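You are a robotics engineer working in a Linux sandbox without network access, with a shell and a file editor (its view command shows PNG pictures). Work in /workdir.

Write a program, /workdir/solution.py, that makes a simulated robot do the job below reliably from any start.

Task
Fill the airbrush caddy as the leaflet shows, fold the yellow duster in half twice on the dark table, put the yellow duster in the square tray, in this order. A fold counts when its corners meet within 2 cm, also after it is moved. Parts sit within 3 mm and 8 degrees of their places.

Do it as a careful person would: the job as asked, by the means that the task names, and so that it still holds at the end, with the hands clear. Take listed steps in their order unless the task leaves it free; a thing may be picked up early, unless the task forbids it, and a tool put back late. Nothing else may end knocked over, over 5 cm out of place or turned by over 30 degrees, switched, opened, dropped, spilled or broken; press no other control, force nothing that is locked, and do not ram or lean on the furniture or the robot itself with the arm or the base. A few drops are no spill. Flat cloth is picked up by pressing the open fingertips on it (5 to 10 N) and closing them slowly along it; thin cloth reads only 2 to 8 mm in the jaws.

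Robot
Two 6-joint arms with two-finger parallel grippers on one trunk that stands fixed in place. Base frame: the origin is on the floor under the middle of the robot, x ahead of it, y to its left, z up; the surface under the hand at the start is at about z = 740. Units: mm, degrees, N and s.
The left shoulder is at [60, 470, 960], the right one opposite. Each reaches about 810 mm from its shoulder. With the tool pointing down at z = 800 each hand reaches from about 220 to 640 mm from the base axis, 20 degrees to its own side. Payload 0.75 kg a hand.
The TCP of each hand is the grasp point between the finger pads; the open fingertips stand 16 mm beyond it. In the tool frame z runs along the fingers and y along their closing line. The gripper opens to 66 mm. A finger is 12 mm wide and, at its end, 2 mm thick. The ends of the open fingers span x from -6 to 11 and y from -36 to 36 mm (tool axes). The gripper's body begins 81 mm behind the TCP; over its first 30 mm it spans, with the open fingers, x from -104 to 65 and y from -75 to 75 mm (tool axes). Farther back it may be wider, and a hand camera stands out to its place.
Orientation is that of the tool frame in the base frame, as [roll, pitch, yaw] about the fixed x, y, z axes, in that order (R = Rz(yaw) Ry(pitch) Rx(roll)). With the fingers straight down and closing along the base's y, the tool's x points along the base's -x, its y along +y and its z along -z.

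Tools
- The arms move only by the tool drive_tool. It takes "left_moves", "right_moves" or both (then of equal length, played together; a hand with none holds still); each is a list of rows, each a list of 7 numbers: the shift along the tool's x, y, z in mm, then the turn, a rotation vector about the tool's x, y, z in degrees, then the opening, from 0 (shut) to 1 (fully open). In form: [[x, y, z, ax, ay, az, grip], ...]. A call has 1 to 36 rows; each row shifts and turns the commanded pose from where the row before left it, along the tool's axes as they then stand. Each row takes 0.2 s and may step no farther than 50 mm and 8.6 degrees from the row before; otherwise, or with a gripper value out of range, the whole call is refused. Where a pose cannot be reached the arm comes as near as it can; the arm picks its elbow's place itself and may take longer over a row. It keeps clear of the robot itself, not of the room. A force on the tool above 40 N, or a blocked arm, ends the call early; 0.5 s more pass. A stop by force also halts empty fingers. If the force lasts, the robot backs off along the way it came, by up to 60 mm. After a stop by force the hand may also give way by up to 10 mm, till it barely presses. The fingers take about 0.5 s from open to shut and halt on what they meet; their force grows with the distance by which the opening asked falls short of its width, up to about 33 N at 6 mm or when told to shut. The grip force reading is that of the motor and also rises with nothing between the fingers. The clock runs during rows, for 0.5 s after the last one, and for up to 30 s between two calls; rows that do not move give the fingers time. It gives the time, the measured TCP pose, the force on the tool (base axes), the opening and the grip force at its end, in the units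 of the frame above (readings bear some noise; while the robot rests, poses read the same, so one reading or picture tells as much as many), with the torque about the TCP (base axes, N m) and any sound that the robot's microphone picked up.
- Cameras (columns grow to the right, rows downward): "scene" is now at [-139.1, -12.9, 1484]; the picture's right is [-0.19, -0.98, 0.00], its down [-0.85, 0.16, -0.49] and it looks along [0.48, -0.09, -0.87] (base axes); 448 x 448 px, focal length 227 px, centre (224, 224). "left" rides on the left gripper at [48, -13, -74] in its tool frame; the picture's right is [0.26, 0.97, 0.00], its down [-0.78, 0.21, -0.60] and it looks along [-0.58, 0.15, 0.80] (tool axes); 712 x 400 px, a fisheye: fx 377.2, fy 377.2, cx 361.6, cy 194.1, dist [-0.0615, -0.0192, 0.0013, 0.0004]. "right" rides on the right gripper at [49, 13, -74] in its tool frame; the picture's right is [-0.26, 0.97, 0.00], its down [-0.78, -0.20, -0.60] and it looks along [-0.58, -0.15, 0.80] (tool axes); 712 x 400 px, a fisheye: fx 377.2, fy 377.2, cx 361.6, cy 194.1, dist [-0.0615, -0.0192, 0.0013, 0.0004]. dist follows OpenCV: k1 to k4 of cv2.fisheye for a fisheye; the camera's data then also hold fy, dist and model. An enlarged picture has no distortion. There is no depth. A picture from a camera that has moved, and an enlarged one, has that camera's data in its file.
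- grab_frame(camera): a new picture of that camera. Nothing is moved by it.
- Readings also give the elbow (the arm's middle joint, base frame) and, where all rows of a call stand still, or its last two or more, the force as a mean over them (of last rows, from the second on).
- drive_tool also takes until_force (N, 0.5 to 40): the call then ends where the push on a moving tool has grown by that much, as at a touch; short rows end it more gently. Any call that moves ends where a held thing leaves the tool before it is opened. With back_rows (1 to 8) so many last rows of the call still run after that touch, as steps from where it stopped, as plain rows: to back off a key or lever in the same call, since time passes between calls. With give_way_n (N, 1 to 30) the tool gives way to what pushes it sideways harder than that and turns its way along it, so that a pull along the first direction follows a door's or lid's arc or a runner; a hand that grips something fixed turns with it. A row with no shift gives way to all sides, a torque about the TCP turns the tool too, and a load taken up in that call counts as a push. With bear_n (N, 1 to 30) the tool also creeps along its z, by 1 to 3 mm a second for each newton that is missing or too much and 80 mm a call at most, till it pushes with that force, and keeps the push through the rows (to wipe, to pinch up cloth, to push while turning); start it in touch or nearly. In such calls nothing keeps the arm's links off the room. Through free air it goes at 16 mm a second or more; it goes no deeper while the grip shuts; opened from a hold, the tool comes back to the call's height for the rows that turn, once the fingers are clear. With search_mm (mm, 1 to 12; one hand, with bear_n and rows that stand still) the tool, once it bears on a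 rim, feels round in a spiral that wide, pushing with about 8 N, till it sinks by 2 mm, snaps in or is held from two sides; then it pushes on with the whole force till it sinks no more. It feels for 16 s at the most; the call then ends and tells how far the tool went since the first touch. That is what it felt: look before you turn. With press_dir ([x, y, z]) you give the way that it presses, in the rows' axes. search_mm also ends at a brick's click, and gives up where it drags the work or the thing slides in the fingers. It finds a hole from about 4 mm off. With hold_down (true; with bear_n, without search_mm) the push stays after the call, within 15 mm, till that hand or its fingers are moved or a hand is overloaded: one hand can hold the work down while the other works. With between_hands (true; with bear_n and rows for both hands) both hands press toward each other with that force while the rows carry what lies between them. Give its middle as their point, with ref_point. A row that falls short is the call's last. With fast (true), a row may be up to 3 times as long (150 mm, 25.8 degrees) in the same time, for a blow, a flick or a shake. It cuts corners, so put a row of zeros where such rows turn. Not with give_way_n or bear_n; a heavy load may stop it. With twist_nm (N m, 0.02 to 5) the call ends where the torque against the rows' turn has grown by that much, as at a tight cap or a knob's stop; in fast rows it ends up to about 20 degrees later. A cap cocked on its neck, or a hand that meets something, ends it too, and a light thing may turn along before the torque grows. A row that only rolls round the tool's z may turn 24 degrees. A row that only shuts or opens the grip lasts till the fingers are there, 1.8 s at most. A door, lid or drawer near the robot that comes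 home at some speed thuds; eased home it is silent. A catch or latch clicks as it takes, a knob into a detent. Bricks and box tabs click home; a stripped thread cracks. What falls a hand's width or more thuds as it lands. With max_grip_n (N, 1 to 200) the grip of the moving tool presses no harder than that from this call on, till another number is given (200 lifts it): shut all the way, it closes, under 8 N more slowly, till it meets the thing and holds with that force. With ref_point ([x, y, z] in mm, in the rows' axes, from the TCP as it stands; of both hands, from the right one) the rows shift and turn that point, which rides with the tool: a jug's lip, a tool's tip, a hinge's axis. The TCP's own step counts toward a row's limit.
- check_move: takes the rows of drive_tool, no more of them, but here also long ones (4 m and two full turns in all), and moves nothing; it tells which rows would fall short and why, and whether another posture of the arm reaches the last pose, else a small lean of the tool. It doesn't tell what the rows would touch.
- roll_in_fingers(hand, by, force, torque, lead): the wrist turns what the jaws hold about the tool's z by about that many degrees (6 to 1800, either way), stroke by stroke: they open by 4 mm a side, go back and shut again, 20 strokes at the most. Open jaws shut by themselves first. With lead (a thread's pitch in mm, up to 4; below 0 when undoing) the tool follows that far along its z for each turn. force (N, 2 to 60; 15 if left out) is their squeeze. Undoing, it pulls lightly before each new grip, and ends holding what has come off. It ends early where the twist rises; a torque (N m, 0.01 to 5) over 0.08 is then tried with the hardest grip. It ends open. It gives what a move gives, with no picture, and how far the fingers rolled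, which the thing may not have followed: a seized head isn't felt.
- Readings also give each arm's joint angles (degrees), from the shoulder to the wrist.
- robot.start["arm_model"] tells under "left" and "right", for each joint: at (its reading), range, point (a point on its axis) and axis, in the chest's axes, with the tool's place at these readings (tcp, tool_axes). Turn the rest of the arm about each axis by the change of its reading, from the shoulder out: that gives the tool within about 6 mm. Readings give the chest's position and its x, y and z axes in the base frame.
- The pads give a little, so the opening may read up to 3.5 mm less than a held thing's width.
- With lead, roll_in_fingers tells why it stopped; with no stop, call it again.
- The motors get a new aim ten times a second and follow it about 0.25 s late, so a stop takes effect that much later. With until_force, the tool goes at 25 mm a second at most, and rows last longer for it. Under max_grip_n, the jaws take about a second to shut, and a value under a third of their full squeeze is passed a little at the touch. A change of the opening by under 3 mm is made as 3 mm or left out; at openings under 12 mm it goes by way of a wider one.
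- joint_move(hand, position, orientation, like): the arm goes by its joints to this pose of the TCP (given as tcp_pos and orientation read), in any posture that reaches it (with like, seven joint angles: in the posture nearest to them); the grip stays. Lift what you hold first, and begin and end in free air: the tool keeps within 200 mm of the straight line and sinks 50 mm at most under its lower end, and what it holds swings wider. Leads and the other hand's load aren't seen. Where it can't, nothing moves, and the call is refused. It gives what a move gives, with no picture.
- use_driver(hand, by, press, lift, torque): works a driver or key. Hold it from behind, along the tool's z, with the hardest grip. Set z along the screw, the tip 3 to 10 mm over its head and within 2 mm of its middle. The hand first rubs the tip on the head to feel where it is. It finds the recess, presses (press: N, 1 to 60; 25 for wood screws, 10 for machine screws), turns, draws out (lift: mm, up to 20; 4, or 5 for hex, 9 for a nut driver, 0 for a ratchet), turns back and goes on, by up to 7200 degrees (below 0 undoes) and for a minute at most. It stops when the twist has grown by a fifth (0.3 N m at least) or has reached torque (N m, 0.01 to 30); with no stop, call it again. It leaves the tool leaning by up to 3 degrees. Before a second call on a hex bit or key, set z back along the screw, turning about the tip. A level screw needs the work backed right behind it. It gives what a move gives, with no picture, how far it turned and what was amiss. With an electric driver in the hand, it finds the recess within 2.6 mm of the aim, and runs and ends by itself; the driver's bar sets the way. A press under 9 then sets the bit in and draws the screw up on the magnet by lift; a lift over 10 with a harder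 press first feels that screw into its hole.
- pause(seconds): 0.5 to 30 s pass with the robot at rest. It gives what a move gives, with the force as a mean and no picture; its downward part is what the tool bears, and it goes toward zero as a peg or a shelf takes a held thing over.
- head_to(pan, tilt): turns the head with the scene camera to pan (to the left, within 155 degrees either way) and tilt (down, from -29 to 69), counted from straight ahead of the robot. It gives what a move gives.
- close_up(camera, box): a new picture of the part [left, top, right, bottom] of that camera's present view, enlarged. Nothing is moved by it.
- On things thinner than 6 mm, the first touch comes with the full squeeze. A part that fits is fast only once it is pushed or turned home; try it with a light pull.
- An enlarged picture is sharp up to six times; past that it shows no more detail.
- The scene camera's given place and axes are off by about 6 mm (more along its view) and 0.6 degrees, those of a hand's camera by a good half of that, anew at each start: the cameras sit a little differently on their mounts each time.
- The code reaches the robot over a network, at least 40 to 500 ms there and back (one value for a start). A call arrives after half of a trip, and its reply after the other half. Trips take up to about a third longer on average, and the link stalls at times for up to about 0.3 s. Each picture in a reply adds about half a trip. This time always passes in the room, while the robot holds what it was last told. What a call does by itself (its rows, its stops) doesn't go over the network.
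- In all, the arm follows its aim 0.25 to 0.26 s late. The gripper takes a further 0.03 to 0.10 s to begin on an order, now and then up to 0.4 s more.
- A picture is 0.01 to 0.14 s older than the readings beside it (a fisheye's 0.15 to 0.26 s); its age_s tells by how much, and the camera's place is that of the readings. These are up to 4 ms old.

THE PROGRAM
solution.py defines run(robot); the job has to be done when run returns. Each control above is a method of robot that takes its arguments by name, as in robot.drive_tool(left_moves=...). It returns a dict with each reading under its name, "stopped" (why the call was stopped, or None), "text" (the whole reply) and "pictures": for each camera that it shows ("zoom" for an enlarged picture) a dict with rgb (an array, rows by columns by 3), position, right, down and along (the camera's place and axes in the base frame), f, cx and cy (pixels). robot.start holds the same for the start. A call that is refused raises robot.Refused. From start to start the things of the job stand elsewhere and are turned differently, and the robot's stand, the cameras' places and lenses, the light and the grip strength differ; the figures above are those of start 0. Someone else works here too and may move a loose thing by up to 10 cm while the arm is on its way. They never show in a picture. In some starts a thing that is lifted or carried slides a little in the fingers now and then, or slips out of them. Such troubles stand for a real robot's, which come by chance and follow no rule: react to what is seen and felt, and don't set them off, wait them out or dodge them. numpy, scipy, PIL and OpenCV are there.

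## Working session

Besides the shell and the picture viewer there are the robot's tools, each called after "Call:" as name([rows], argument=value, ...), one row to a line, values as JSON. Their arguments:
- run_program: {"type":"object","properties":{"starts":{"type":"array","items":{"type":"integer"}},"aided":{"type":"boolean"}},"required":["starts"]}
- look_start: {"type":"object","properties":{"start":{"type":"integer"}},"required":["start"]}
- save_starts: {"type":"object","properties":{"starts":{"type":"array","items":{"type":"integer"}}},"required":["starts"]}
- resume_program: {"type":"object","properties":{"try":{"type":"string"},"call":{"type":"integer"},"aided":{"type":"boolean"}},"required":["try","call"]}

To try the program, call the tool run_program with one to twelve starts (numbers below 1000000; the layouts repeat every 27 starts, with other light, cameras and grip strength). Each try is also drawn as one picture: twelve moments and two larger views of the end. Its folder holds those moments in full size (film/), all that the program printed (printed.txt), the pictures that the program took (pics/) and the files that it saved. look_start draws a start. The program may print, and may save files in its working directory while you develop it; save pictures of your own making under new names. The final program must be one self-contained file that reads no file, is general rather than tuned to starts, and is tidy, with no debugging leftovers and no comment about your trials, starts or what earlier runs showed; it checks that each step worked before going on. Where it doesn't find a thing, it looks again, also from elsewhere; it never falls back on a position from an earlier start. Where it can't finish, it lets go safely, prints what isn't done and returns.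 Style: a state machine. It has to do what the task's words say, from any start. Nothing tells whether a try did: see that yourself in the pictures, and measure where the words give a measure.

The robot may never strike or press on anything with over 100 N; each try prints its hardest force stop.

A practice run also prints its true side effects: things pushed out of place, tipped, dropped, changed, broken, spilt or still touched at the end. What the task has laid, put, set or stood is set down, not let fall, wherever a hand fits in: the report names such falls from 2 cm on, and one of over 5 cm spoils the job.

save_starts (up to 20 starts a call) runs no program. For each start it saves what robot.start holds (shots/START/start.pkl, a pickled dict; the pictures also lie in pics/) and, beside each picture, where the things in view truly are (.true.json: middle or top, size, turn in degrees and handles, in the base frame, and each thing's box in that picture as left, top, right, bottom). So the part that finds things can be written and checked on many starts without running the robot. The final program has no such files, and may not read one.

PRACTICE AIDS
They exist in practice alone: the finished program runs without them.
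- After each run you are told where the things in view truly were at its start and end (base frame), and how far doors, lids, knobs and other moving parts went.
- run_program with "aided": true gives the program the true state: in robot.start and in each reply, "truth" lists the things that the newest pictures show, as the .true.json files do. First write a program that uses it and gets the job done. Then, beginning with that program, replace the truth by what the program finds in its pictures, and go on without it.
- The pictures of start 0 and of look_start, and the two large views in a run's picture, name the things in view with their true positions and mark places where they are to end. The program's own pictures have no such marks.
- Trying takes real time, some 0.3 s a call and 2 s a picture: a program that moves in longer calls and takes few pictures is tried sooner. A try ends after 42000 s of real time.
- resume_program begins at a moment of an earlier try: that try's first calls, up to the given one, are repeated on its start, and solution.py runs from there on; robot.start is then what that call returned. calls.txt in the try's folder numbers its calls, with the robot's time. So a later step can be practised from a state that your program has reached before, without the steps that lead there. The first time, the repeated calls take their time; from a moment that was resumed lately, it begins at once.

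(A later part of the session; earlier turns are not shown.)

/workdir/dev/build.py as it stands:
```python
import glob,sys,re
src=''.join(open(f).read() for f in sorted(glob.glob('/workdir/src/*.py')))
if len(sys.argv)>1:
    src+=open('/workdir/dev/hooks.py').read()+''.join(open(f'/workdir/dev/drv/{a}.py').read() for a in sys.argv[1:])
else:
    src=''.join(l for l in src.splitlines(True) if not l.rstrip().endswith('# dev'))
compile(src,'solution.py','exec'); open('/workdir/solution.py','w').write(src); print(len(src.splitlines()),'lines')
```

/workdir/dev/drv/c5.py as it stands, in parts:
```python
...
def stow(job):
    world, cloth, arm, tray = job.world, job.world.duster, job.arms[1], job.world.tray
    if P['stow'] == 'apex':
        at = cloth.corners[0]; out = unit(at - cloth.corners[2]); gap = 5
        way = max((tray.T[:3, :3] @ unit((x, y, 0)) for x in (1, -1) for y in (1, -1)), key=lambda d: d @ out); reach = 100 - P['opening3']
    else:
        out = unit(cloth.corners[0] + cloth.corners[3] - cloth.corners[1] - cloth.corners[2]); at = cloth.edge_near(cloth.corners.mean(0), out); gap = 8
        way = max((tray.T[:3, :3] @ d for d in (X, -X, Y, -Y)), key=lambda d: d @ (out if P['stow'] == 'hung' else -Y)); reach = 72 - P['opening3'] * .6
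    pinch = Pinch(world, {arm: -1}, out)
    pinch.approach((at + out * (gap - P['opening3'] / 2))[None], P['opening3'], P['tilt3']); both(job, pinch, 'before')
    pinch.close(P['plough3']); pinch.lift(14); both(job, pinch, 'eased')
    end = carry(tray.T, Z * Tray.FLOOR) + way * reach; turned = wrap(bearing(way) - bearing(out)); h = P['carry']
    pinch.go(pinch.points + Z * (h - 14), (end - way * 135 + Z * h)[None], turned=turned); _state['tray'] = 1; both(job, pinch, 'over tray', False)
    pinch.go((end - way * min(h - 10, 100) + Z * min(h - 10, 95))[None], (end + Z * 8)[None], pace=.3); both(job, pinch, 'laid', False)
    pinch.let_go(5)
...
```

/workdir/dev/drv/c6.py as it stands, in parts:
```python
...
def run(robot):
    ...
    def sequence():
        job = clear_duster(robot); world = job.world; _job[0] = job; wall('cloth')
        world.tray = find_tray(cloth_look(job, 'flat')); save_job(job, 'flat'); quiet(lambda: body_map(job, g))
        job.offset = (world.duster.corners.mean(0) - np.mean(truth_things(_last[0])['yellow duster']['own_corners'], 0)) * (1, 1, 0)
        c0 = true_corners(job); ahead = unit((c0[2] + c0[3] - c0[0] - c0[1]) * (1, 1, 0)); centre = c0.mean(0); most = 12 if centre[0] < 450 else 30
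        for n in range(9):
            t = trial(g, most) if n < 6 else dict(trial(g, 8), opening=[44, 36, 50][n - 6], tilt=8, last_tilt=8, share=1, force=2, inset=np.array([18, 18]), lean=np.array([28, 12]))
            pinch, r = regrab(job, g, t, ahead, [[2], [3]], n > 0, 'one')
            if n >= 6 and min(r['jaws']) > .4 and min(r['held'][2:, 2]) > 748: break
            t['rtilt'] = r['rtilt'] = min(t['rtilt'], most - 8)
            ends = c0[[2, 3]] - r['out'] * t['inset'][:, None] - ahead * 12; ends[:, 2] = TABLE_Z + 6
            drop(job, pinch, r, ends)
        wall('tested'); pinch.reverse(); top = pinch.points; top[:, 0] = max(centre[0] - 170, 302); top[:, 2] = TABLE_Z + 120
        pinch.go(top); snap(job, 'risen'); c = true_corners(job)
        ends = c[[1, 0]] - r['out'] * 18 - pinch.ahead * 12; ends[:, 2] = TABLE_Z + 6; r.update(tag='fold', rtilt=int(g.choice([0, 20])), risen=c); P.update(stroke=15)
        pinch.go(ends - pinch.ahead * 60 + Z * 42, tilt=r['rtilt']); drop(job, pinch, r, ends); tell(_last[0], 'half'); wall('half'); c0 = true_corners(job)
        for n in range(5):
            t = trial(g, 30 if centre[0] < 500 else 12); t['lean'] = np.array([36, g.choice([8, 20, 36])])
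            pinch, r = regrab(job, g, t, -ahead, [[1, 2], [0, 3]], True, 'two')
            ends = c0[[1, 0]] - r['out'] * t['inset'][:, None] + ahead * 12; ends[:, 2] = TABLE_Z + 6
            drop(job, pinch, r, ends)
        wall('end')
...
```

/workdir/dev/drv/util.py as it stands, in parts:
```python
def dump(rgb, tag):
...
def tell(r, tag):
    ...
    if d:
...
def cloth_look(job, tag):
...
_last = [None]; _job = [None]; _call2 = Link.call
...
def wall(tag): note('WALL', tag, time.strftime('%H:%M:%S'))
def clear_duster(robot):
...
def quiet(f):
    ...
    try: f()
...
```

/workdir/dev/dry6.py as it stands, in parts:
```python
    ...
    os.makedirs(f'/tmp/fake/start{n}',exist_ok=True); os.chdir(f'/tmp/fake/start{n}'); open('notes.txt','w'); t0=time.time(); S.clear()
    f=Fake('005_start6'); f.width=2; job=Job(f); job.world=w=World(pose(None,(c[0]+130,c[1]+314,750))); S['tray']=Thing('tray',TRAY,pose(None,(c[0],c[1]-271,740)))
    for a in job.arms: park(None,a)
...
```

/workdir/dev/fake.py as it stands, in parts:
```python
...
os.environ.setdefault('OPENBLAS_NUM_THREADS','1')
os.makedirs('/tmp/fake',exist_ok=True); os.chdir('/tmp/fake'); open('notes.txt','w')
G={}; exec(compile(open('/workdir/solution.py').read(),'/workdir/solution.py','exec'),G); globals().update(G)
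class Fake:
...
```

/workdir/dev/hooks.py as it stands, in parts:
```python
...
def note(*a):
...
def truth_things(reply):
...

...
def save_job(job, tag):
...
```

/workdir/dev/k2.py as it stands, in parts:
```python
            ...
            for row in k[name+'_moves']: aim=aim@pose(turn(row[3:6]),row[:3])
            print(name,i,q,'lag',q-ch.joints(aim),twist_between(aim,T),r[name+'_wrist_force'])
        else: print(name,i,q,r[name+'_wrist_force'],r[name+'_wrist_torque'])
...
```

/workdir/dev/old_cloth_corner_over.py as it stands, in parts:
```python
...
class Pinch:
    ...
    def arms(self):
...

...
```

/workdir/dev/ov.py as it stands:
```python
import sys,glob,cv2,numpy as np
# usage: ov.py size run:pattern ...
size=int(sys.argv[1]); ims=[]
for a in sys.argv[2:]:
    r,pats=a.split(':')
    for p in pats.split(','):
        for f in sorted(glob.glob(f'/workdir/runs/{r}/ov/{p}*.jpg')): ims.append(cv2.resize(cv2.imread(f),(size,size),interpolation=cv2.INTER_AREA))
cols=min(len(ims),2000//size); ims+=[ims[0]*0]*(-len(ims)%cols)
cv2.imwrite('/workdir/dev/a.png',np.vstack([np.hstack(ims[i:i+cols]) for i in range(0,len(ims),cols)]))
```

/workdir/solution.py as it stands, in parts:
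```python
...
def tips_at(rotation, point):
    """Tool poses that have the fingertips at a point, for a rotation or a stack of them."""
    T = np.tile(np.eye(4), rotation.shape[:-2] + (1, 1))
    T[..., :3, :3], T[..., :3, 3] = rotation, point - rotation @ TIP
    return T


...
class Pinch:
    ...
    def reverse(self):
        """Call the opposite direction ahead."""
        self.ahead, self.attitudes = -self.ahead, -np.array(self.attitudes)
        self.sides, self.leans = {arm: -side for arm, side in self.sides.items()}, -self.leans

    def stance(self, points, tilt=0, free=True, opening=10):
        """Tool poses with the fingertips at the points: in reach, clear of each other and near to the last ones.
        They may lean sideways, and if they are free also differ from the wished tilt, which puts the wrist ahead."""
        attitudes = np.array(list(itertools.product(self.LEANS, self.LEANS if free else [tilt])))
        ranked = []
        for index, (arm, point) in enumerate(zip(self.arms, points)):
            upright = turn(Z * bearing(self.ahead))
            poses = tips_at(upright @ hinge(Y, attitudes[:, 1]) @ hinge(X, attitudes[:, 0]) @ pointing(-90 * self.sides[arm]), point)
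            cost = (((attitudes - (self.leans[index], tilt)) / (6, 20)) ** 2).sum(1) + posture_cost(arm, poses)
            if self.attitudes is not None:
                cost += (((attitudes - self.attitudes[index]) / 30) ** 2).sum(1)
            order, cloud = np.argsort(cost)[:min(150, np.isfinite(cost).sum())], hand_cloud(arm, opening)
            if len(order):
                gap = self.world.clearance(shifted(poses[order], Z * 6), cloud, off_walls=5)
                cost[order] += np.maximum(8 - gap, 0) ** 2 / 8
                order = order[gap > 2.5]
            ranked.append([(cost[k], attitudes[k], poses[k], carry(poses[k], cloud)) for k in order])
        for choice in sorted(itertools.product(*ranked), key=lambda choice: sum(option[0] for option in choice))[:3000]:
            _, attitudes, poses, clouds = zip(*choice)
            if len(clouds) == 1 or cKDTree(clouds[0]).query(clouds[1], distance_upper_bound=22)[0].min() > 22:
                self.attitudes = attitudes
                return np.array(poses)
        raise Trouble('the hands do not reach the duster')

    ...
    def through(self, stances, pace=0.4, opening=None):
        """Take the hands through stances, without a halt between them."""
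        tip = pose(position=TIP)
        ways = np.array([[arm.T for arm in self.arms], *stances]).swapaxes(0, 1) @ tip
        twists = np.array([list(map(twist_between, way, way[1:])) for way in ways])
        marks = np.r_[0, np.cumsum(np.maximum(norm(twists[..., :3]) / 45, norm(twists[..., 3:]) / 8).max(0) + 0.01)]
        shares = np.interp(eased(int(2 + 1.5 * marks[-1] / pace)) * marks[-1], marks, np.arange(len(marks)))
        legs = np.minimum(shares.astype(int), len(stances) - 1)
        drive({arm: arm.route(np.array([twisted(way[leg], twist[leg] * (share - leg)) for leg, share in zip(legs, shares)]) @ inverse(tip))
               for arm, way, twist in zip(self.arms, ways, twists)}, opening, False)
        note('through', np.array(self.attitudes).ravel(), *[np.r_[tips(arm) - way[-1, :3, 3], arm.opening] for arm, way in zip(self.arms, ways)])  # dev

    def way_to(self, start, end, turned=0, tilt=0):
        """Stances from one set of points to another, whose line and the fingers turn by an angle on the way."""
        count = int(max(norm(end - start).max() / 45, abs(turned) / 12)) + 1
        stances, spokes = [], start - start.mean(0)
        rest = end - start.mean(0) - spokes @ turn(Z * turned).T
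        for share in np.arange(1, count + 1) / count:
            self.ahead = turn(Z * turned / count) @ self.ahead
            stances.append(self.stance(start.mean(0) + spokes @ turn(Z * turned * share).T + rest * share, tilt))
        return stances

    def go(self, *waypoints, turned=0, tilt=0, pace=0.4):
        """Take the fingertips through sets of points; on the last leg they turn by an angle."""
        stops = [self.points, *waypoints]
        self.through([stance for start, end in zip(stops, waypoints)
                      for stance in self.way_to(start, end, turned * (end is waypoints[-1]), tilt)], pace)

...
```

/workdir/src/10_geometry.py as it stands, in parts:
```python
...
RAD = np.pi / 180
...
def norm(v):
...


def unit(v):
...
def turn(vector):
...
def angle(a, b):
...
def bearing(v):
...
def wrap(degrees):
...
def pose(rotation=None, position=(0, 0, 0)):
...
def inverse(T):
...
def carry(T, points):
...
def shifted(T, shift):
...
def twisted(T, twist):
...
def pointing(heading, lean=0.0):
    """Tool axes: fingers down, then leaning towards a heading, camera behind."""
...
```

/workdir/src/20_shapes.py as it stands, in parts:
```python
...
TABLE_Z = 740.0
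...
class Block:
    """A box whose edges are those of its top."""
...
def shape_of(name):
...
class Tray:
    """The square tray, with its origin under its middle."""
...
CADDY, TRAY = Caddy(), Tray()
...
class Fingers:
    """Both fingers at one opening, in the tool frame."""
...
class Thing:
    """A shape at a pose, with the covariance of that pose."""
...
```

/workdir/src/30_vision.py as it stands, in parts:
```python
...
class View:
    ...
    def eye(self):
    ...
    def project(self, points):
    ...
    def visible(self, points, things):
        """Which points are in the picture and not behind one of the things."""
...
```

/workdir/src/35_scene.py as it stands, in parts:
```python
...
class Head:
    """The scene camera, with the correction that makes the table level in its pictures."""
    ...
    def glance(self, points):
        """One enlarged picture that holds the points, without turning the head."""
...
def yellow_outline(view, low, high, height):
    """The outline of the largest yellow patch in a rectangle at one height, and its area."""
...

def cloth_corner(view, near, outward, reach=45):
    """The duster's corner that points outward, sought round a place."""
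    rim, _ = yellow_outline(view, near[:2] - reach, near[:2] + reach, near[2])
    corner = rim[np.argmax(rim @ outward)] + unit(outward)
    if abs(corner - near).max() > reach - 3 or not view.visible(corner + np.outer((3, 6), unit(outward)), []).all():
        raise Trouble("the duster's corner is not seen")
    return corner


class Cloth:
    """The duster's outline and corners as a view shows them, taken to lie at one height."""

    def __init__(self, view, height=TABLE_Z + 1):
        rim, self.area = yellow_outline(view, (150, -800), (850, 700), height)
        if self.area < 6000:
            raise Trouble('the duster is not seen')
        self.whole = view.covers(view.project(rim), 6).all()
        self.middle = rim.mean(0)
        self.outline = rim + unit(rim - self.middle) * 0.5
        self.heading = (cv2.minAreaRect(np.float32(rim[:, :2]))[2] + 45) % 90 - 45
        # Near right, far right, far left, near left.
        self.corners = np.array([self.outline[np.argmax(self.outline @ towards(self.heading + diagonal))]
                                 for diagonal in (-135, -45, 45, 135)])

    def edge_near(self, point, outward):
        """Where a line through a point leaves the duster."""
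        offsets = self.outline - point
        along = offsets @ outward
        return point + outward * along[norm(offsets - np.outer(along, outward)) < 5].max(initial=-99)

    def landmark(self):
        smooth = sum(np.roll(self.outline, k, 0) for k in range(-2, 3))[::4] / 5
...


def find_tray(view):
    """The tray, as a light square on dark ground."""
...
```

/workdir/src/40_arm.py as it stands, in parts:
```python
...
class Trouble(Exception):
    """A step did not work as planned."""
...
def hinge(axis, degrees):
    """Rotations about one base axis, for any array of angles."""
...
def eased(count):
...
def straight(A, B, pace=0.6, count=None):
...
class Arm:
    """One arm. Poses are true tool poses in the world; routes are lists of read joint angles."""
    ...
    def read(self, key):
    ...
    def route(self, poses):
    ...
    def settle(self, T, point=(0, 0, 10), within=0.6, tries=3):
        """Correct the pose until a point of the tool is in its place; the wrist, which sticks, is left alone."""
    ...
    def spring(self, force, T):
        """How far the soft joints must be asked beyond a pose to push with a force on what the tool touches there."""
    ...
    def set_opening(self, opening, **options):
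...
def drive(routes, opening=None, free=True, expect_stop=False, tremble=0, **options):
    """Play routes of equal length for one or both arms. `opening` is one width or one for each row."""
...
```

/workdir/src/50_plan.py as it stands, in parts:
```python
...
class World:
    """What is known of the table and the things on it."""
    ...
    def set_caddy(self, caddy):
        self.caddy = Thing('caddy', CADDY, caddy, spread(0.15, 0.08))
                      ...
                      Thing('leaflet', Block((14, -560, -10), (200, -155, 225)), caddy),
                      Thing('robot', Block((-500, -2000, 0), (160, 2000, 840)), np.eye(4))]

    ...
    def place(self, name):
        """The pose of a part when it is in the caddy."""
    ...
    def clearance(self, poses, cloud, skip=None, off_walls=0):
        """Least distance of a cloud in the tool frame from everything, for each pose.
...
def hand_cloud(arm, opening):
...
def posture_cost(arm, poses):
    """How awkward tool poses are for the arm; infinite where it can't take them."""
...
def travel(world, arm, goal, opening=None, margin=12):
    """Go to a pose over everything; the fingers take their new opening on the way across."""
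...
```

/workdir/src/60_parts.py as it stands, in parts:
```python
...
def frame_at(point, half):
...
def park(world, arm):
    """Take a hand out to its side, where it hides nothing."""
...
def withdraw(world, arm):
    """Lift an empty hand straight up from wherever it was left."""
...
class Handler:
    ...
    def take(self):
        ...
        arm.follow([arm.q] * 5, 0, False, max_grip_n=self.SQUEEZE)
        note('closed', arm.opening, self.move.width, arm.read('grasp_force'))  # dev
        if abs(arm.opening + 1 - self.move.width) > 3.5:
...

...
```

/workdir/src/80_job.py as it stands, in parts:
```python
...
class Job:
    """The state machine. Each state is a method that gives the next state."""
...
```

```bash
cd /workdir/dev; python ov.py 480 018_start39:'157_,158_,159_,163_,272_,274_,279_' 018_start53:'*risen' ; sed -n 1,60p drv/c4.py | cut -c1-220
```

```text
def both(job, pinch, tag, hands=True):
    if hands: [handsnap(arm, tag) for arm in pinch.arms]
    snap(job, tag)
def fold_one(job):
    world, cloth, (left, right) = job.world, job.world.duster, job.arms
    near_right, far_right, far_left, near_left = cloth.corners
    span = (near_right + near_left - far_right - far_left) / 2
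    pinch = Pinch(world, {left: -1, right: -1}, unit(span))
    middle = cloth.corners.mean(0)
    line = unit(near_right + far_right - near_left - far_left)
    points = middle + np.outer((-1, 1), line) * (130 - P['inset'])
    hang = norm(span) / 2 - P['opening'] / 2
    pinch.approach(points, P['opening']); pinch.close(); pinch.lift(14); both(job, pinch, 'eased', False)
    centre = np.array([middle[0] - 12, min(middle[1] + 60, 0), TABLE_Z])
    ahead = turn(Z * 90) @ pinch.ahead
    ends = centre + (points - middle) @ turn(Z * 90).T + ahead * (hang - 62)
    high = np.array([*points[:, :2].T, np.full(2, TABLE_Z + hang + 18)]).T
    pinch.go(high, ends - ahead * (hang + 35) + Z * (hang + 16), turned=90); both(job, pinch, 'turned', False)
    pinch.go(ends - ahead * (hang - 20) + Z * (hang - 15), ends + Z * 5, pace=.35); both(job, pinch, 'laid', False)
    pinch.let_go(P['stroke'])
def end_grip(job):
    world, cloth, (left, right) = job.world, job.world.duster, job.arms
    near_right, far_right, far_left, near_left = cloth.corners
    out = unit(near_right + near_left - far_right - far_left)
    pinch = Pinch(world, {left: 1, right: -1}, out)
    edges = np.array([cloth.edge_near(near_left + pinch.across * P['inset2'], out), cloth.edge_near(near_right - pinch.across * P['inset2'], out)])
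    pinch.approach(edges + out * (P['gap'] - P['opening2'] / 2), P['opening2'], P['tilt']); both(job, pinch, 'before')
    pinch.close(P['plough']); pinch.lift(14); both(job, pinch, 'eased')
    return pinch, edges - (near_left, near_right), norm(near_right + near_left - far_right - far_left) / 2
def true_end(job, which):
    c = np.array(truth_things(_last[0])['yellow duster']['own_corners'], float) + job.offset
    low = c[np.argsort(c[:, 2])[:2]]; return low.mean(0)
def corner_over(job):
    pinch, off, length = end_grip(job); cloth = job.world.duster; back = -pinch.ahead
    start = pinch.points * (1, 1, 0) + Z * TABLE_Z
    ends = start + back * (length - 140)
    pinch.go(start + Z * 125, ends - back * 60 + Z * 65); both(job, pinch, 'over', False)
    seen = true_end(job, 0); note('seen', seen, ends[0] - off[0]); ends = ends + (seen - (ends[0] - off[0])) * (1, 1, 0) - back * P['short']
    pinch.go(ends + Z * 8, pace=.2); both(job, pinch, 'laid')
    pinch.let_go(-20)
def lay_fold(job):
    pinch, off, length = end_grip(job); cloth = job.world.duster; back = -pinch.ahead
    start = pinch.points * (1, 1, 0) + Z * TABLE_Z; hang = length - P['opening2'] + P['gap']; half = length / 2
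    pinch.go(start + Z * (hang + 15)); both(job, pinch, 'hanging', False)
    pinch.go(start + back * 50 + Z * (hang - 15), start + back * (half + 35) + Z * (hang - half), pace=.35); both(job, pinch, 'half down', False)
    seen = true_end(job, 0); ends = start + (seen - (start[0] - off[0])) * (1, 1, 0) + back * (P['opening2'] - P['gap'] - 2); note('seen', seen, start[0] - off[0])
    pinch.go(ends + Z * 8, pace=.3); both(job, pinch, 'laid')
    pinch.let_go(0)
def drape_two(job):
    world, cloth, (left, right) = job.world, job.world.duster, job.arms
    near_right, far_right, far_left, near_left = cloth.corners
    span = (near_right + near_left - far_right - far_left) / 2
    pinch = Pinch(world, {left: 1, right: -1}, unit(span)); middle = cloth.corners.mean(0)
    points = np.array([cloth.edge_near(middle, -pinch.across) + pinch.across * P['inset2'], cloth.edge_near(middle, pinch.across) - pinch.across * P['inset_c']])
    pinch.approach(points, P['opening2']); hang = norm(span) / 2 - P['opening2'] / 2
    if P['seed']:
        parts = []
        for k, arm in enumerate(job.arms):
            p = Pinch(world, {arm: pinch.sides[arm]}, pinch.ahead); p.opening, p.pressed, p.attitudes = pinch.opening, pinch.pressed[k:k + 1], pinch.attitudes[k:k + 1]; parts.append(p)
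```

View /workdir/dev/a.png

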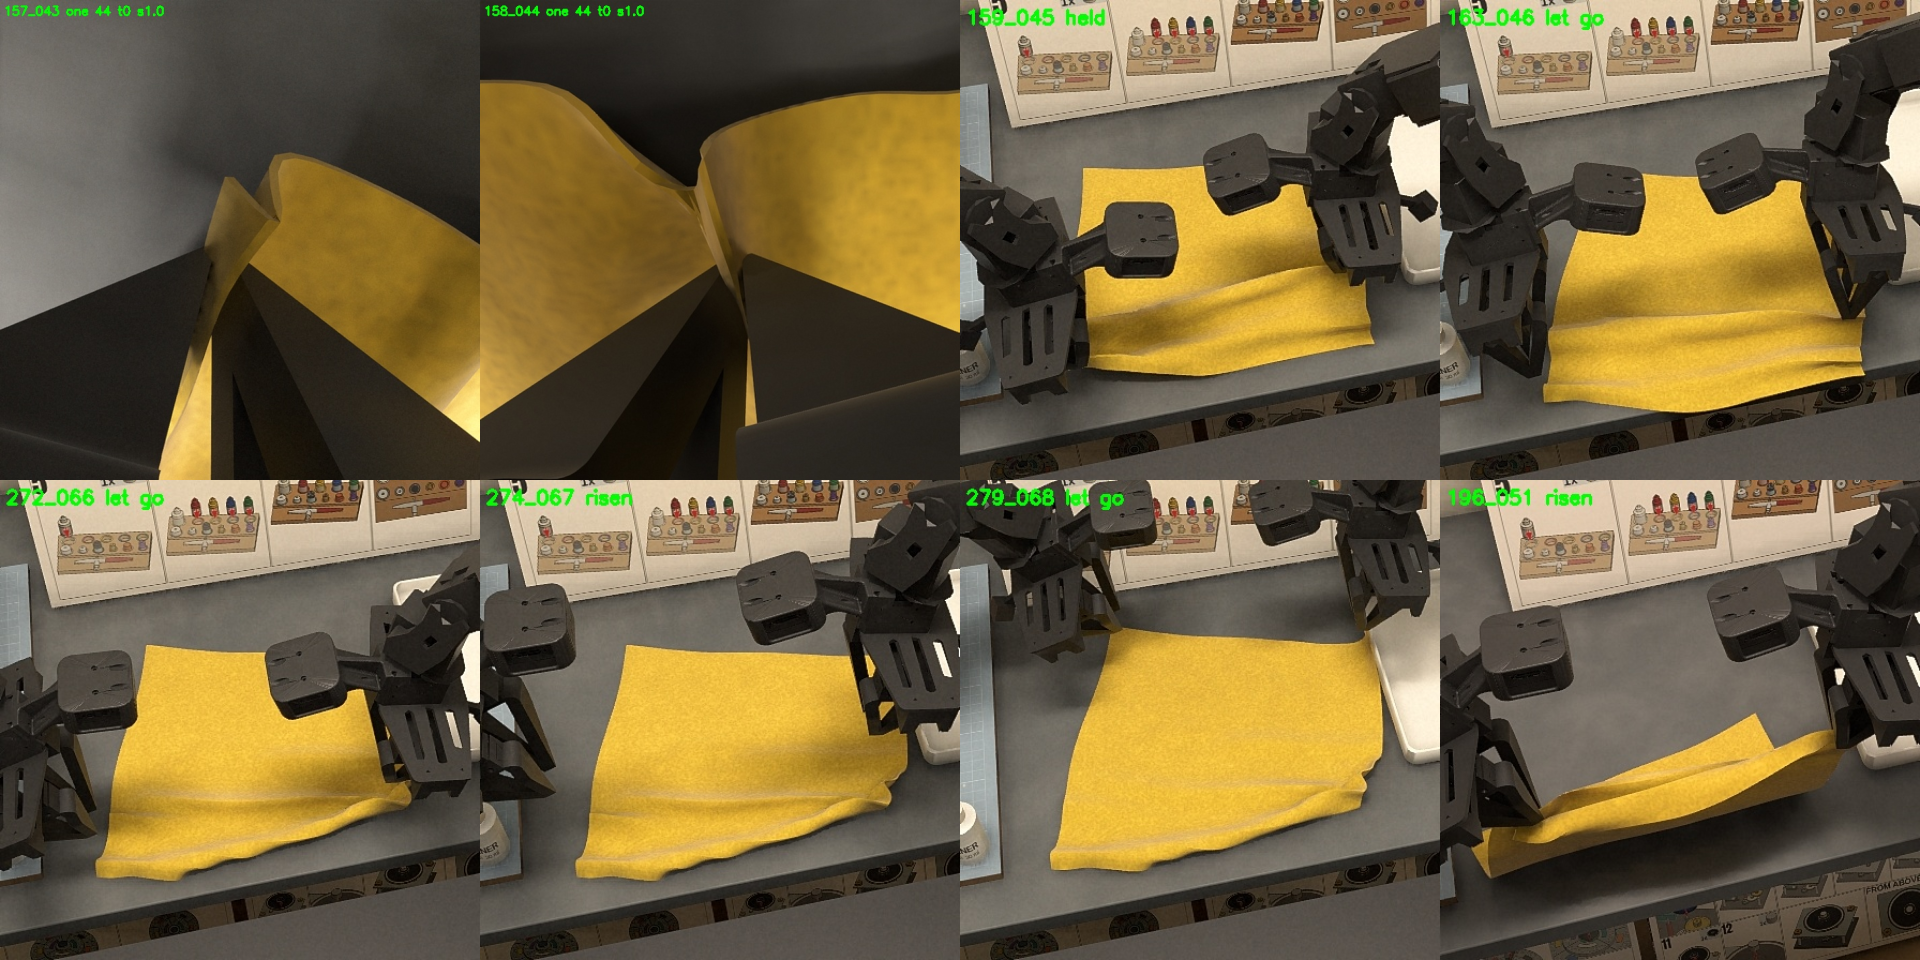

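```bash
cd /workdir; cp src/70_cloth.py dev/old_cloth_c6.py
python - <<'E'
import re
p='/workdir/src/50_plan.py'; s=open(p).read()
s=s.replace("Block((-500, -2000, 0), (160, 2000, 840))","Block((-500, -2000, 0), (168, 2000, 890))"); open(p,'w').write(s)
p='/workdir/src/35_scene.py'; s=open(p).read()
old=s[s.index("def cloth_corner("):s.index("class Cloth:")]
new='''def cloth_rim(view, near, reach=50):
    """The duster's outline round a place."""
    return yellow_outline(view, near[:2] - reach, near[:2] + reach, near[2])[0]


def cloth_corner(view, near, outward, reach=50):
    """The duster's corner that points outward, sought round a place."""
    rim, outward = cloth_rim(view, near, reach), unit(outward)
    along = rim @ outward
    corner = rim[along > along.max() - 1].mean(0) + outward
    if abs(corner - near).max() > reach - 3 or not view.visible(corner + np.outer((2, 4), outward), []).all():
        raise Trouble("the duster's corner is not seen")
    return corner


'''
s=s.replace(old,new); open(p,'w').write(s)
E
cat > src/70_cloth.py <<'E'


# ------------------------------------------------------ handling the duster

TIP = np.array([3.5, 0, Fingers.TIP])       # the middle of the fingertips
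P = dict(force=3, gap=5, opening=(0, 38, 44, 0, 48), tilt=(0, 1, 4, 0, 8), inset=(0, 13, 17, 0, 0), short=(0, 8, 8, 0, 8), follow=1, sweep=1, flip=False, stow=1)  # dev
def probe(tag, arms=(), points=None): pass  # dev


def tips_at(rotation, point):
    """Tool poses that have the fingertips at a point, for a rotation or a stack of them."""
    T = np.tile(np.eye(4), rotation.shape[:-2] + (1, 1))
    T[..., :3, :3], T[..., :3, 3] = rotation, point - rotation @ TIP
    return T


def tips(arm):
    return carry(arm.T, TIP)


def at_height(points, height):
    """Points moved to a height over the table."""
    return points * (1, 1, 0) + Z * (TABLE_Z + height)


class Pinch:
    """One or two hands that hold an edge of the duster. Their fingers close along `ahead`, the way that the
    edge faces; `sides` tells for each hand whether its camera is to the left (1) or to the right (-1) of that.
    Points are rows, one for each hand."""
    LEANS = np.arange(-48, 49, 4.0)

    def __init__(self, world, sides, ahead, leans, layers):
        self.world, self.arms, self.sides, self.ahead = world, list(sides), np.array(list(sides.values())), ahead
        self.attitudes, self.leans, self.layers = None, np.array(leans, float), layers
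        self.opening, self.tilt, self.inset = P['opening'][layers], P['tilt'][layers], P['inset'][layers]
        self.tab = self.opening - P['gap'] - 3      # how much of the cloth is in the fingers

    @property
    def across(self):
        return np.cross(Z, self.ahead)

    @property
    def outward(self):
        return np.outer(self.sides, self.across)

    @property
    def poses(self):
        return np.array([arm.T for arm in self.arms])

    @property
    def points(self):
        return np.array([tips(arm) for arm in self.arms])

    def reverse(self):
        """Call the opposite direction ahead."""
        self.ahead, self.attitudes, self.sides, self.leans = -self.ahead, -self.attitudes, -self.sides, -self.leans

    def stance(self, points, tilt=0, play=20, opening=10):
        """Tool poses with the fingertips at the points: in reach, clear of each other and near to the last ones.
        They may lean sideways, and differ by about `play` from the wished tilt, which puts the wrist ahead."""
        attitudes = np.array(list(itertools.product(self.LEANS, self.LEANS if play else [tilt])))
        rotations = turn(Z * bearing(self.ahead)) @ hinge(Y, attitudes[:, 1]) @ hinge(X, attitudes[:, 0])
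        ranked = []
        for index, (arm, point) in enumerate(zip(self.arms, points)):
            poses = tips_at(rotations @ pointing(-90 * self.sides[index]), point)
            cost = (((attitudes - (self.leans[index], tilt)) / (12, play or 1)) ** 2).sum(1) + posture_cost(arm, poses)
            if self.attitudes is not None:
                cost += (((attitudes - self.attitudes[index]) / 20) ** 2).sum(1)
            order, cloud = np.argsort(cost)[:min(150, np.isfinite(cost).sum())], hand_cloud(arm, opening)
            if len(order):
                gap = self.world.clearance(shifted(poses[order], Z * 6), cloud, off_walls=8)
                cost[order] += np.maximum(8 - gap, 0) ** 2 / 8
                order = order[gap > 2.5]
            ranked.append([(cost[k], attitudes[k], poses[k], carry(poses[k], cloud)) for k in order])
        for choice in sorted(itertools.product(*ranked), key=lambda choice: sum(option[0] for option in choice))[:3000]:
            _, attitudes, poses, clouds = zip(*choice)
            if len(clouds) == 1 or cKDTree(clouds[0]).query(clouds[1], distance_upper_bound=22)[0].min() > 22:
                self.attitudes = np.array(attitudes)
                return np.array(poses)
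        raise Trouble('the hands do not reach the duster')

    def through(self, stances, pace=0.4, opening=None):
        """Take the hands through stances, without a halt between them."""
        tip = pose(position=TIP)
        ways = np.array([self.poses, *stances]).swapaxes(0, 1) @ tip
        twists = np.array([list(map(twist_between, way, way[1:])) for way in ways])
        marks = np.r_[0, np.cumsum(np.maximum(norm(twists[..., :3]) / 45, norm(twists[..., 3:]) / 8).max(0) + 0.01)]
        shares = np.interp(eased(int(2 + 1.5 * marks[-1] / pace)) * marks[-1], marks, np.arange(len(marks)))
        legs = np.minimum(shares.astype(int), len(stances) - 1)
        drive({arm: arm.route(np.array([twisted(way[leg], twist[leg] * (share - leg)) for leg, share in zip(legs, shares)]) @ inverse(tip))
               for arm, way, twist in zip(self.arms, ways, twists)}, opening, False)
        note('through', self.attitudes.ravel(), *[np.r_[tips(arm) - way[-1, :3, 3], arm.opening] for arm, way in zip(self.arms, ways)])  # dev

    def way_to(self, start, end, turned=0, play=20):
        """Stances from one set of points to another, whose line and the fingers turn by an angle on the way."""
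        count = int(max(norm(end - start).max() / 45, abs(turned) / 12)) + 1
        stances, spokes = [], start - start.mean(0)
        rest = end - start.mean(0) - spokes @ turn(Z * turned).T
        for share in np.arange(1, count + 1) / count:
            self.ahead = turn(Z * turned / count) @ self.ahead
            stances.append(self.stance(start.mean(0) + spokes @ turn(Z * turned * share).T + rest * share, play=play))
        return stances

    def go(self, *waypoints, turned=0, play=20, pace=0.4):
        """Take the fingertips through sets of points; on the last leg they turn by an angle."""
        stops = [self.points, *waypoints]
        self.through([stance for start, end in zip(stops, waypoints)
                      for stance in self.way_to(start, end, turned * (end is waypoints[-1]), play)], pace)
        self.check_hold()

    def check_hold(self):
        if min(arm.opening for arm in self.arms) < 0.4:
            raise Trouble('the duster is not in the fingers')

    def standing(self, T, point, opening):
        """A tool pose, shifted so that the fingertip ahead stands on the table with its inner edge at a point."""
        side = np.sign(T[:3, 1] @ self.ahead)
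        T = tips_at(T[:3, :3], point - T[:3, 1] * side * opening / 2)
        sole = carry(T, [(x, side * (opening / 2 + y), Fingers.TIP) for x in (-2, 9) for y in (0, 2)])
        return shifted(T, Z * (TABLE_Z - sole[:, 2].min()))

    def footing(self, edges):
        """Tool poses with the open fingers astride points of the edge, the one ahead just outside of it."""
        middles = at_height(edges + self.ahead * (P['gap'] - self.opening / 2), 2 + self.opening / 2 * np.sin(self.tilt * RAD))
        return np.array([self.standing(T, edge + self.ahead * P['gap'], self.opening)
                         for T, edge in zip(self.stance(middles, self.tilt, 0, self.opening), edges)])

    def edge_seen(self, arm, edge, outward):
        """Where exactly to take the edge, as the hand camera sees it."""
        edge = at_height(edge, self.layers)
        view = arm.look(frame_at(edge, 40))
        before = edge  # dev
        if self.inset:
            edge = cloth_corner(view, edge + outward * self.inset, self.ahead + outward) - outward * self.inset
        offsets = cloth_rim(view, edge) - edge
        beyond = (offsets @ self.ahead)[abs(offsets @ outward) < 9].max(initial=-99)
        mark(view, 'edge', [before, edge, edge + self.ahead * beyond]); note('edge', arm.name, edge + self.ahead * beyond - before)  # dev
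        if abs(beyond) > 30:
            raise Trouble("the duster's edge is not where it was seen")
        return edge + self.ahead * beyond

    def take(self, points):
        """Pinch the edge at points, or just inside of them where they are corners, and lift it a little."""
        edges = points - self.outward * self.inset
        footing = self.footing(edges)
        for arm, T, outward in zip(self.arms, footing, self.outward):
            travel(self.world, arm, shifted(T, Z * 60 + outward * 35 * (len(self.arms) > 1)), arm.WIDEST)
        self.through([shifted(footing, Z * 32)], 0.5)
        edges = np.array([self.edge_seen(*each) for each in zip(self.arms, edges, self.outward)])
        over = shifted(self.footing(edges), Z * (8 + self.layers))
        self.through([shifted(over, Z)], 0.3, self.opening)
        for arm, T in zip(self.arms, over):
            arm.settle(T, TIP, 1.0, 2)
        self.leans, self.span = self.attitudes[:, 0], norm(edges[0] - edges[-1])
        probe('before', self.arms[:1], dict(edges=edges))  # dev
        self.scoop(edges + self.ahead * P['gap'])
        self.through([shifted(self.poses, Z * 20)], 0.15, 0)
        probe('held', self.arms)  # dev
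        self.check_hold()

    def pressing(self, arm, poses):
        return arm.route(np.array(poses)) + arm.spring(-Z * P['force'], poses[-1])

    def scoop(self, starts):
        """Press the fingertips down and close them slowly; the one ahead goes the whole way and raises the edge."""
        widths = np.r_[np.linspace(self.opening, 0, int(self.opening / 3.3) + 1), 0, 0]
        poses = {arm: [self.standing(arm.T, start - self.ahead * (self.opening - max(width, 3)), width) for width in widths]
                 for arm, start in zip(self.arms, starts)}
        row = 0
        for _ in range(3):
            drive({arm: np.vstack([arm.route(straight(arm.T, poses[arm][row], count=3)), self.pressing(arm, poses[arm][row:row + 1])])
                   for arm in self.arms}, free=False, max_grip_n=200)
            note('press', *[np.r_[tips(arm) - carry(poses[arm][row], TIP), arm.read('wrist_force')] for arm in self.arms])  # dev
            if not drive({arm: self.pressing(arm, poses[arm][row + 1:]) for arm in self.arms}, widths[row + 1:], False, True):
                break
            row = min(np.argmax(widths < min(arm.opening for arm in self.arms) + 1), len(widths) - 2)
        note('closed', *[np.r_[tips(arm) - carry(poses[arm][-1], TIP), arm.read('wrist_force'), arm.opening, arm.read('grasp_force')] for arm in self.arms])  # dev

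    def over(self, corners, short, height):
        """Where the fingertips are when the held corners are a little short of others, with the edge not strained."""
        points = at_height(corners - self.outward * self.inset - self.ahead * (self.tab - P['short'][self.layers] + short), height)
        spokes = points - points.mean(0)
        return points.mean(0) + spokes * min(self.span / 2 / norm(spokes[0]), 1)

    def corners_seen(self, corners):
        """The corners that lie ahead, as far as the hand cameras see them."""
        corners = at_height(corners, self.layers)
        for index, (arm, outward) in enumerate(zip(self.arms, self.outward)):
            view = arm.look(frame_at(corners[index], 45))
            before = corners[index].copy()  # dev
            try:
                corners[index] = cloth_corner(view, corners[index], self.ahead + outward)
            except Trouble:
                note('corner not seen', arm.name)  # dev
                pass
            mark(view, 'corner', [before, corners[index]]); note('corner', arm.name, corners[index], corners[index] - before)  # dev
        return corners

    def lay_on(self, corners):
        """Bring the held corners down on the ones that lie ahead, and let go."""
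        thickness = 4 * self.layers
        for short, height in ((50, 45), (16, 10)):
            self.go(self.over(corners, short, thickness + height), play=12, pace=0.3)
            corners = self.corners_seen(corners)
        self.go(self.over(corners, 0, thickness + 4), play=8, pace=0.15)
        probe('laid', self.arms, dict(corners=corners))  # dev
        self.let_go()

    def let_go(self):
        """Open the fingers wide, smooth out the kink that they leave, and draw them back."""
        widths, poses = np.linspace(8, 60, 6), self.poses
        ways = [np.array([shifted(T, (Z * abs(T[2, 1]) + self.ahead * P['follow']) * (width - 4) / 2) for width in widths]) for T in poses]
        drive({arm: arm.route(way) for arm, way in zip(self.arms, ways)}, widths, False)
        probe('opened', self.arms)  # dev
        if P['sweep'] and self.layers < 4:
            self.through([shifted(self.poses, self.ahead * (self.tab + 28 * (1 - P['follow'])))], 0.2)
            probe('swept', self.arms)  # dev
        up = shifted(self.poses, Z * 45)
        homeward = unit((np.array([arm.chain.shoulder for arm in self.arms]) - self.points) * (0, 1, 0))
        self.through([up, shifted(up, Z * 35 + homeward * 70)], 0.4)


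def fold_once(job):
    """Take the duster up by its near edge, turn it, lay half of it down and the other half on that."""
    world, (left, right) = job.world, job.arms
    near_right, far_right, far_left, near_left = world.duster.corners
    span = (near_right + near_left - far_right - far_left) / 2
    length, width = norm(span), norm(near_left - near_right)
    lowest, highest = world.tray.middle[1] + 125 + length / 4, world.caddy.T[1, 3] - 170 - length / 4
    middle = np.array([world.caddy.T[0, 3] - 275 + width / 2, np.clip(-80, lowest, highest), 0])
    pinch = Pinch(world, {left: -1, right: 1}, unit(span), (20, 4), 1)
    pinch.take(np.array([near_left, near_right]))

    hang, final = length - pinch.tab, Y if P['flip'] else -Y
    spokes, edge = np.outer((-1, 1), X) * (pinch.span / 2 - 2), middle + final * length / 4
    start, turned = pinch.points, wrap(-90 - bearing(pinch.ahead))
    high = at_height(edge + final * 25, hang + 26)
    pinch.go(at_height(start, 110), high - X * 50 + spokes @ turn(-Z * turned).T, high + spokes, turned=turned)
    probe('turned')  # dev
    pinch.go(at_height(edge - final * 12 + spokes, hang - 14), at_height(edge - final * (length / 2 - 5) + spokes, length / 2 - 8), pace=0.3)
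    if P['flip']:
        pinch.reverse()
    corners = at_height(edge + pinch.outward * width / 2, 1)
    view = job.head.glance(np.vstack([frame_at(corner, 60) for corner in corners]))
    before = corners.copy()  # dev
    try:
        corners = np.array([cloth_corner(view, corner, final + outward, 60) for corner, outward in zip(corners, pinch.outward)])
    except Trouble:
        note('corners not seen')  # dev
        pass
    mark(view, 'half down', [*before, *corners]); probe('half down', (), dict(corners=corners)); note('corners', corners.ravel(), (corners - before).ravel())  # dev
    pinch.lay_on(corners)


def fold_again(job):
    """Turn the near end of the halved duster over onto its far end."""
    world, (left, right) = job.world, job.arms
    near_right, far_right, far_left, near_left = world.duster.corners
    span = (near_right + near_left - far_right - far_left) / 2
    pinch = Pinch(world, {left: -1, right: 1}, unit(span), (28, -20), 2)
    pinch.take(np.array([near_left, near_right]))
    pinch.reverse()
    height = norm(span) / 2 - 8
    pinch.go(at_height(pinch.points, height), pace=0.3)
    probe('risen')  # dev
    pinch.lay_on(np.array([far_left, far_right]) - pinch.ahead * (height - 62))


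def stow(job):
    """Take the folded duster by a fold and lay it in the tray."""
    world, arm, tray = job.world, job.arms[1], job.world.tray
    near_right, far_right, far_left, near_left = world.duster.corners
    ends = np.array([near_right, near_left] if P['stow'] == 1 else [near_right, far_right])
    span = 2 * (ends.mean(0) - world.duster.corners.mean(0))
    pinch = Pinch(world, {arm: 1 if P['stow'] == 1 else -1}, unit(span), (0,), 4)
    pinch.take(world.duster.edge_near(ends.mean(0), unit(span))[None])
    hang, turned = norm(span) - pinch.tab, (bearing(tray.T[:3, 0]) - bearing(span) + 45) % 90 - 45
    ahead = turn(Z * turned) @ pinch.ahead
    goal = at_height(tray.middle + ahead * (norm(span) / 2 - pinch.tab + 12), Tray.FLOOR + 12)[None]
    if P['stow'] == 1:
        pinch.go(at_height(pinch.points - pinch.ahead * 30, hang + 40), at_height(goal - ahead * (hang + 20), hang + 40), turned=turned)
        probe('over tray')  # dev
        pinch.go(at_height(goal - ahead * (hang - 15), hang - 5), goal, play=12, pace=0.3)
    else:
        pinch.go(at_height(pinch.points, 45), at_height(goal - ahead * 60, 45), turned=turned, pace=0.3)
        probe('over tray')  # dev
        pinch.go(goal, play=12, pace=0.25)
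    probe('laid', pinch.arms)  # dev
    pinch.let_go()
E
cat > dev/drv/c7.py <<'E'

_stage = ['']
def mark(view, tag, points):
    im = view.rgb.copy()
    for k, (u, v) in enumerate(view.project(np.array(points))): cv2.circle(im, (int(np.clip(u, -99, 9999)), int(np.clip(v, -99, 9999))), 5, [(0, 255, 255), (255, 0, 255), (255, 0, 0), (255, 0, 0)][k], 2)
    dump(im, f'{_stage[0]} {tag}')
def probe(tag, arms=(), extra=None):
    job = _job[0]; tag = f'{_stage[0]} {tag}'
    if not arms: dump(job.head.glance(frame_at(at_height(np.mean([tips(a) for a in job.arms if not a.parked] or [job.world.duster.middle], 0), 60), 170)).rgb, tag)
    for arm in arms: dump(arm.look(frame_at(at_height(tips(arm), 5), 50)).rgb, tag)
    record(job, tag, extra)
def record(job, tag, extra=None):
    tell(_last[0], tag); d = truth_things(_last[0]).get('yellow duster')
    with open('et.pkl', 'ab') as f: pickle.dump(dict(tag=tag, c=d and np.array(d['own_corners']) + job.offset, top=d and d.get('top_z'), tips=np.array([tips(a) for a in job.arms]), T=[a.T for a in job.arms], jaws=[a.opening for a in job.arms], P=dict(P), extra=extra), f)
def stages(job):
    world = job.world; _job[0] = job; wall('cloth')
    world.tray = find_tray(cloth_look(job, 'flat')); save_job(job, 'flat')
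    job.offset = (world.duster.corners.mean(0) - np.mean(truth_things(_last[0])['yellow duster']['own_corners'], 0)) * (1, 1, 0); record(job, 'flat')
    for _stage[0], step, done in (('1', fold_once, 'half'), ('2', fold_again, 'quarter'), ('3', stow, 'stowed')):
        for attempt in range(2):
            try: step(job); break
            except Trouble as e:
                note('TROUBLE', str(e)); probe('trouble')
                low = max(tips(a)[2] for a in job.arms if not a.parked) < TABLE_Z + 40
                for a in job.arms:
                    if not a.parked: a.set_opening(50); quiet(lambda: withdraw(world, a))
                cloth_look(job, 'again')
                if not low: return
        cloth_look(job, done); record(job, done); wall(done); save_job(job, done)
def variant(n):
    k = VARIANTS[n]; P.update(k); note('P', str(k))
VARIANTS = {}
for i, n in enumerate([363, 390, 417, 444, 471, 498, 525, 552, 579, 606, 633, 660]): pass
def run(robot):
    n = int(os.getcwd().split('start')[-1]); g = n // 27
    k = dict(flip=bool(g % 2), follow=(g // 2) % 2, stow=1 if g % 2 == 0 or g % 3 == 0 else 2, opening=(0, [34, 40, 46][g % 3], [40, 46][(g // 3) % 2], 0, 50)); P.update(k); note('P', str(k))
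    quiet(lambda: stages(clear_duster(robot)))
E
cat > dev/dry7.py <<'E'
from fake import *
CENTRES={0:(422,-174),1:(472,-124),2:(472,-74),3:(472,-174),4:(422,-74),5:(522,-24),6:(422,-24),8:(522,26),9:(472,-24),10:(522,-124),18:(422,27),21:(422,-124),26:(522,-124)}
def fake_cloth(c,sx,sy,h=-1.3):
    d=object.__new__(Cloth); k=np.array([(-1,-1,0),(1,-1,0),(1,1,0),(-1,1,0)])*(sx/2,sy/2,0)@turn(Z*h).T+(*c,741); d.corners=k; d.middle=k.mean(0); d.area=sx*sy; d.whole=True
    d.outline=np.vstack([np.linspace(k[i],k[(i+1)%4],200) for i in range(4)]); d.heading=h; return d
for k in('probe','mark','dump','save_job'): G[k]=lambda *a,**k:None
last={}
def cc(view,near,out,reach=0):
    if view is not None and view.hand is not None:
        arm=last['arm']; loc=carry(inverse(view.T),near); off=np.arctan2(norm(loc[:2]),loc[2]); L=arm.lens
        uv=unit(loc[:2])*off*(1+np.polyval([*L['dist'][::-1],0],off**2))*L['f']+(L['cx'],L['cy']); last.setdefault('v',[]).append(int(uv[1]))
    last['c']=near; return near
G['cloth_corner']=cc; G['cloth_rim']=lambda v,e:e[None]; Head.glance=lambda s,p:None
lk=Arm.look
def look(s,p): last['arm']=s; return lk(s,p)
Arm.look=look
lg=Pinch.let_go
def let(s): last['att']=s.attitudes.ravel().astype(int).tolist(); last['grip']=s.leans.astype(int).tolist(); lg(s)
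Pinch.let_go=let
exec(sys.argv[1]) if len(sys.argv)>1 else 0
for n,c in CENTRES.items():
    if len(sys.argv)>2 and str(n) not in sys.argv[2].split(','): continue
    open('notes.txt','w'); t0=time.time()
    f=Fake('005_start6'); f.width=2; job=Job(f); job.world=w=World(pose(None,(c[0]+130,c[1]+314,750))); w.tray=Thing('tray',TRAY,pose(None,(c[0],c[1]-271,740)))
    for name in Job.PARTS: w.parts[name]=Thing(name,shape_of(name),w.place(name))
    for a in job.arms: park(None,a)
    y=np.clip(-80,c[1]-271+190,c[1]+314-235); out=[]
    for step,d in((fold_once,fake_cloth((c[0]+12,c[1]+27) if n==26 else c,263,260)),(fold_again,fake_cloth((c[0]-15,y),260,133,0)),(stow,fake_cloth((c[0]-11,y),135,133,0))):
        w.duster=d; last.clear()
        try:
            step(job); out.append(f"{last['grip']}{last['att']} v{last.get('v')}")
        except Trouble as t:
            import traceback; out.append(f"FAIL {t} "+' '.join(x.name+str(x.lineno) for x in traceback.extract_tb(t.__traceback__)[1:3]))
        for a in job.arms: a.parked=False; park(None,a)
    print(n,c,' | '.join(out).replace(', ',','),round(f.t),round(time.time()-t0),flush=True)
E
python dev/build.py util c7; cd dev; (python dry7.py > /tmp/a.txt 2>&1 & python dry7.py "P.update(flip=True,stow=2)" > /tmp/b.txt 2>&1; wait); cat /tmp/a.txt /tmp/b.txt
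```

```text
2538 lines
0 (422, -174) FAIL a pose is out of reach fold_once2194 lay_on2149 | FAIL a pose is out of reach fold_again2208 lay_on2149 | [0][0,0] vNone 151 3
1 (472, -124) FAIL a pose is out of reach fold_once2194 lay_on2149 | FAIL a pose is out of reach fold_again2208 lay_on2149 | [0][0,0] vNone 152 3
2 (472, -74) FAIL a pose is out of reach fold_once2194 lay_on2149 | FAIL a pose is out of reach fold_again2208 lay_on2149 | [0][0,0] vNone 151 3
3 (472, -174) FAIL a pose is out of reach fold_once2194 lay_on2149 | FAIL a pose is out of reach fold_again2208 lay_on2149 | [0][0,0] vNone 151 3
4 (422, -74) FAIL a pose is out of reach fold_once2194 lay_on2149 | FAIL a pose is out of reach fold_again2208 lay_on2149 | [0][0,0] vNone 149 3
5 (522, -24) FAIL a pose is out of reach fold_once2194 lay_on2149 | FAIL a pose is out of reach fold_again2208 lay_on2149 | [0][0,0] vNone 150 3
6 (422, -24) FAIL a pose is out of reach fold_once2194 lay_on2149 | FAIL a pose is out of reach fold_again2208 lay_on2149 | [0][0,0] vNone 149 3
8 (522, 26) FAIL a pose is out of reach fold_once2194 lay_on2149 | FAIL a pose is out of reach fold_again2208 lay_on2149 | [0][0,0] vNone 150 3
9 (472, -24) FAIL a pose is out of reach fold_once2194 lay_on2149 | FAIL a pose is out of reach fold_again2208 lay_on2149 | [0][0,0] vNone 150 3
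10 (522, -124) FAIL a pose is out of reach fold_once2194 lay_on2149 | FAIL a pose is out of reach fold_again2208 lay_on2149 | [0][0,0] vNone 152 3
18 (422, 27) FAIL a pose is out of reach fold_once2194 lay_on2149 | [-28,32][-28,0,32,0] v[0,-4,62,59,99,100] | [0][0,0] vNone 153 3
21 (422, -124) FAIL a pose is out of reach fold_once2194 lay_on2149 | FAIL a pose is out of reach fold_again2208 lay_on2149 | [0][0,0] vNone 150 3
26 (522, -124) FAIL a pose is out of reach fold_once2194 lay_on2149 | FAIL a pose is out of reach fold_again2208 lay_on2149 | [0][0,0] vNone 152 3
0 (422, -174) FAIL a pose is out of reach fold_once2194 lay_on2149 | FAIL a pose is out of reach fold_again2208 lay_on2149 | [0][0,0] vNone 148 3
1 (472, -124) FAIL a pose is out of reach fold_once2194 lay_on2149 | FAIL a pose is out of reach fold_again2208 lay_on2149 | [0][0,0] vNone 148 3
2 (472, -74) FAIL a pose is out of reach fold_once2194 lay_on2149 | FAIL a pose is out of reach fold_again2208 lay_on2149 | [0][0,0] vNone 146 3
3 (472, -174) FAIL a pose is out of reach fold_once2194 lay_on2149 | FAIL a pose is out of reach fold_again2208 lay_on2149 | [0][0,0] vNone 148 3
4 (422, -74) FAIL a pose is out of reach fold_once2194 lay_on2149 | FAIL a pose is out of reach fold_again2208 lay_on2149 | [0][0,0] vNone 143 3
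5 (522, -24) FAIL a pose is out of reach fold_once2194 lay_on2149 | FAIL a pose is out of reach fold_again2208 lay_on2149 | [0][0,0] vNone 142 3
6 (422, -24) FAIL a pose is out of reach fold_once2194 lay_on2149 | FAIL a pose is out of reach fold_again2208 lay_on2149 | [0][0,0] vNone 142 3
8 (522, 26) FAIL a pose is out of reach fold_once2194 lay_on2149 | FAIL a pose is out of reach fold_again2208 lay_on2149 | [0][0,0] vNone 142 3
9 (472, -24) FAIL a pose is out of reach fold_once2194 lay_on2149 | FAIL a pose is out of reach fold_again2208 lay_on2149 | [0][0,0] vNone 144 3
10 (522, -124) FAIL a pose is out of reach fold_once2194 lay_on2149 | FAIL a pose is out of reach fold_again2208 lay_on2149 | [0][0,0] vNone 146 3
18 (422, 27) FAIL a pose is out of reach fold_once2194 lay_on2149 | [-28,32][-28,0,32,0] v[0,-4,62,59,99,100] | [0][0,0] vNone 148 3
21 (422, -124) FAIL a pose is out of reach fold_once2194 lay_on2149 | FAIL a pose is out of reach fold_again2208 lay_on2149 | [0][0,0] vNone 146 3
26 (522, -124) FAIL a pose is out of reach fold_once2194 lay_on2149 | FAIL a pose is out of reach fold_again2208 lay_on2149 | [0][0,0] vNone 146 3
```

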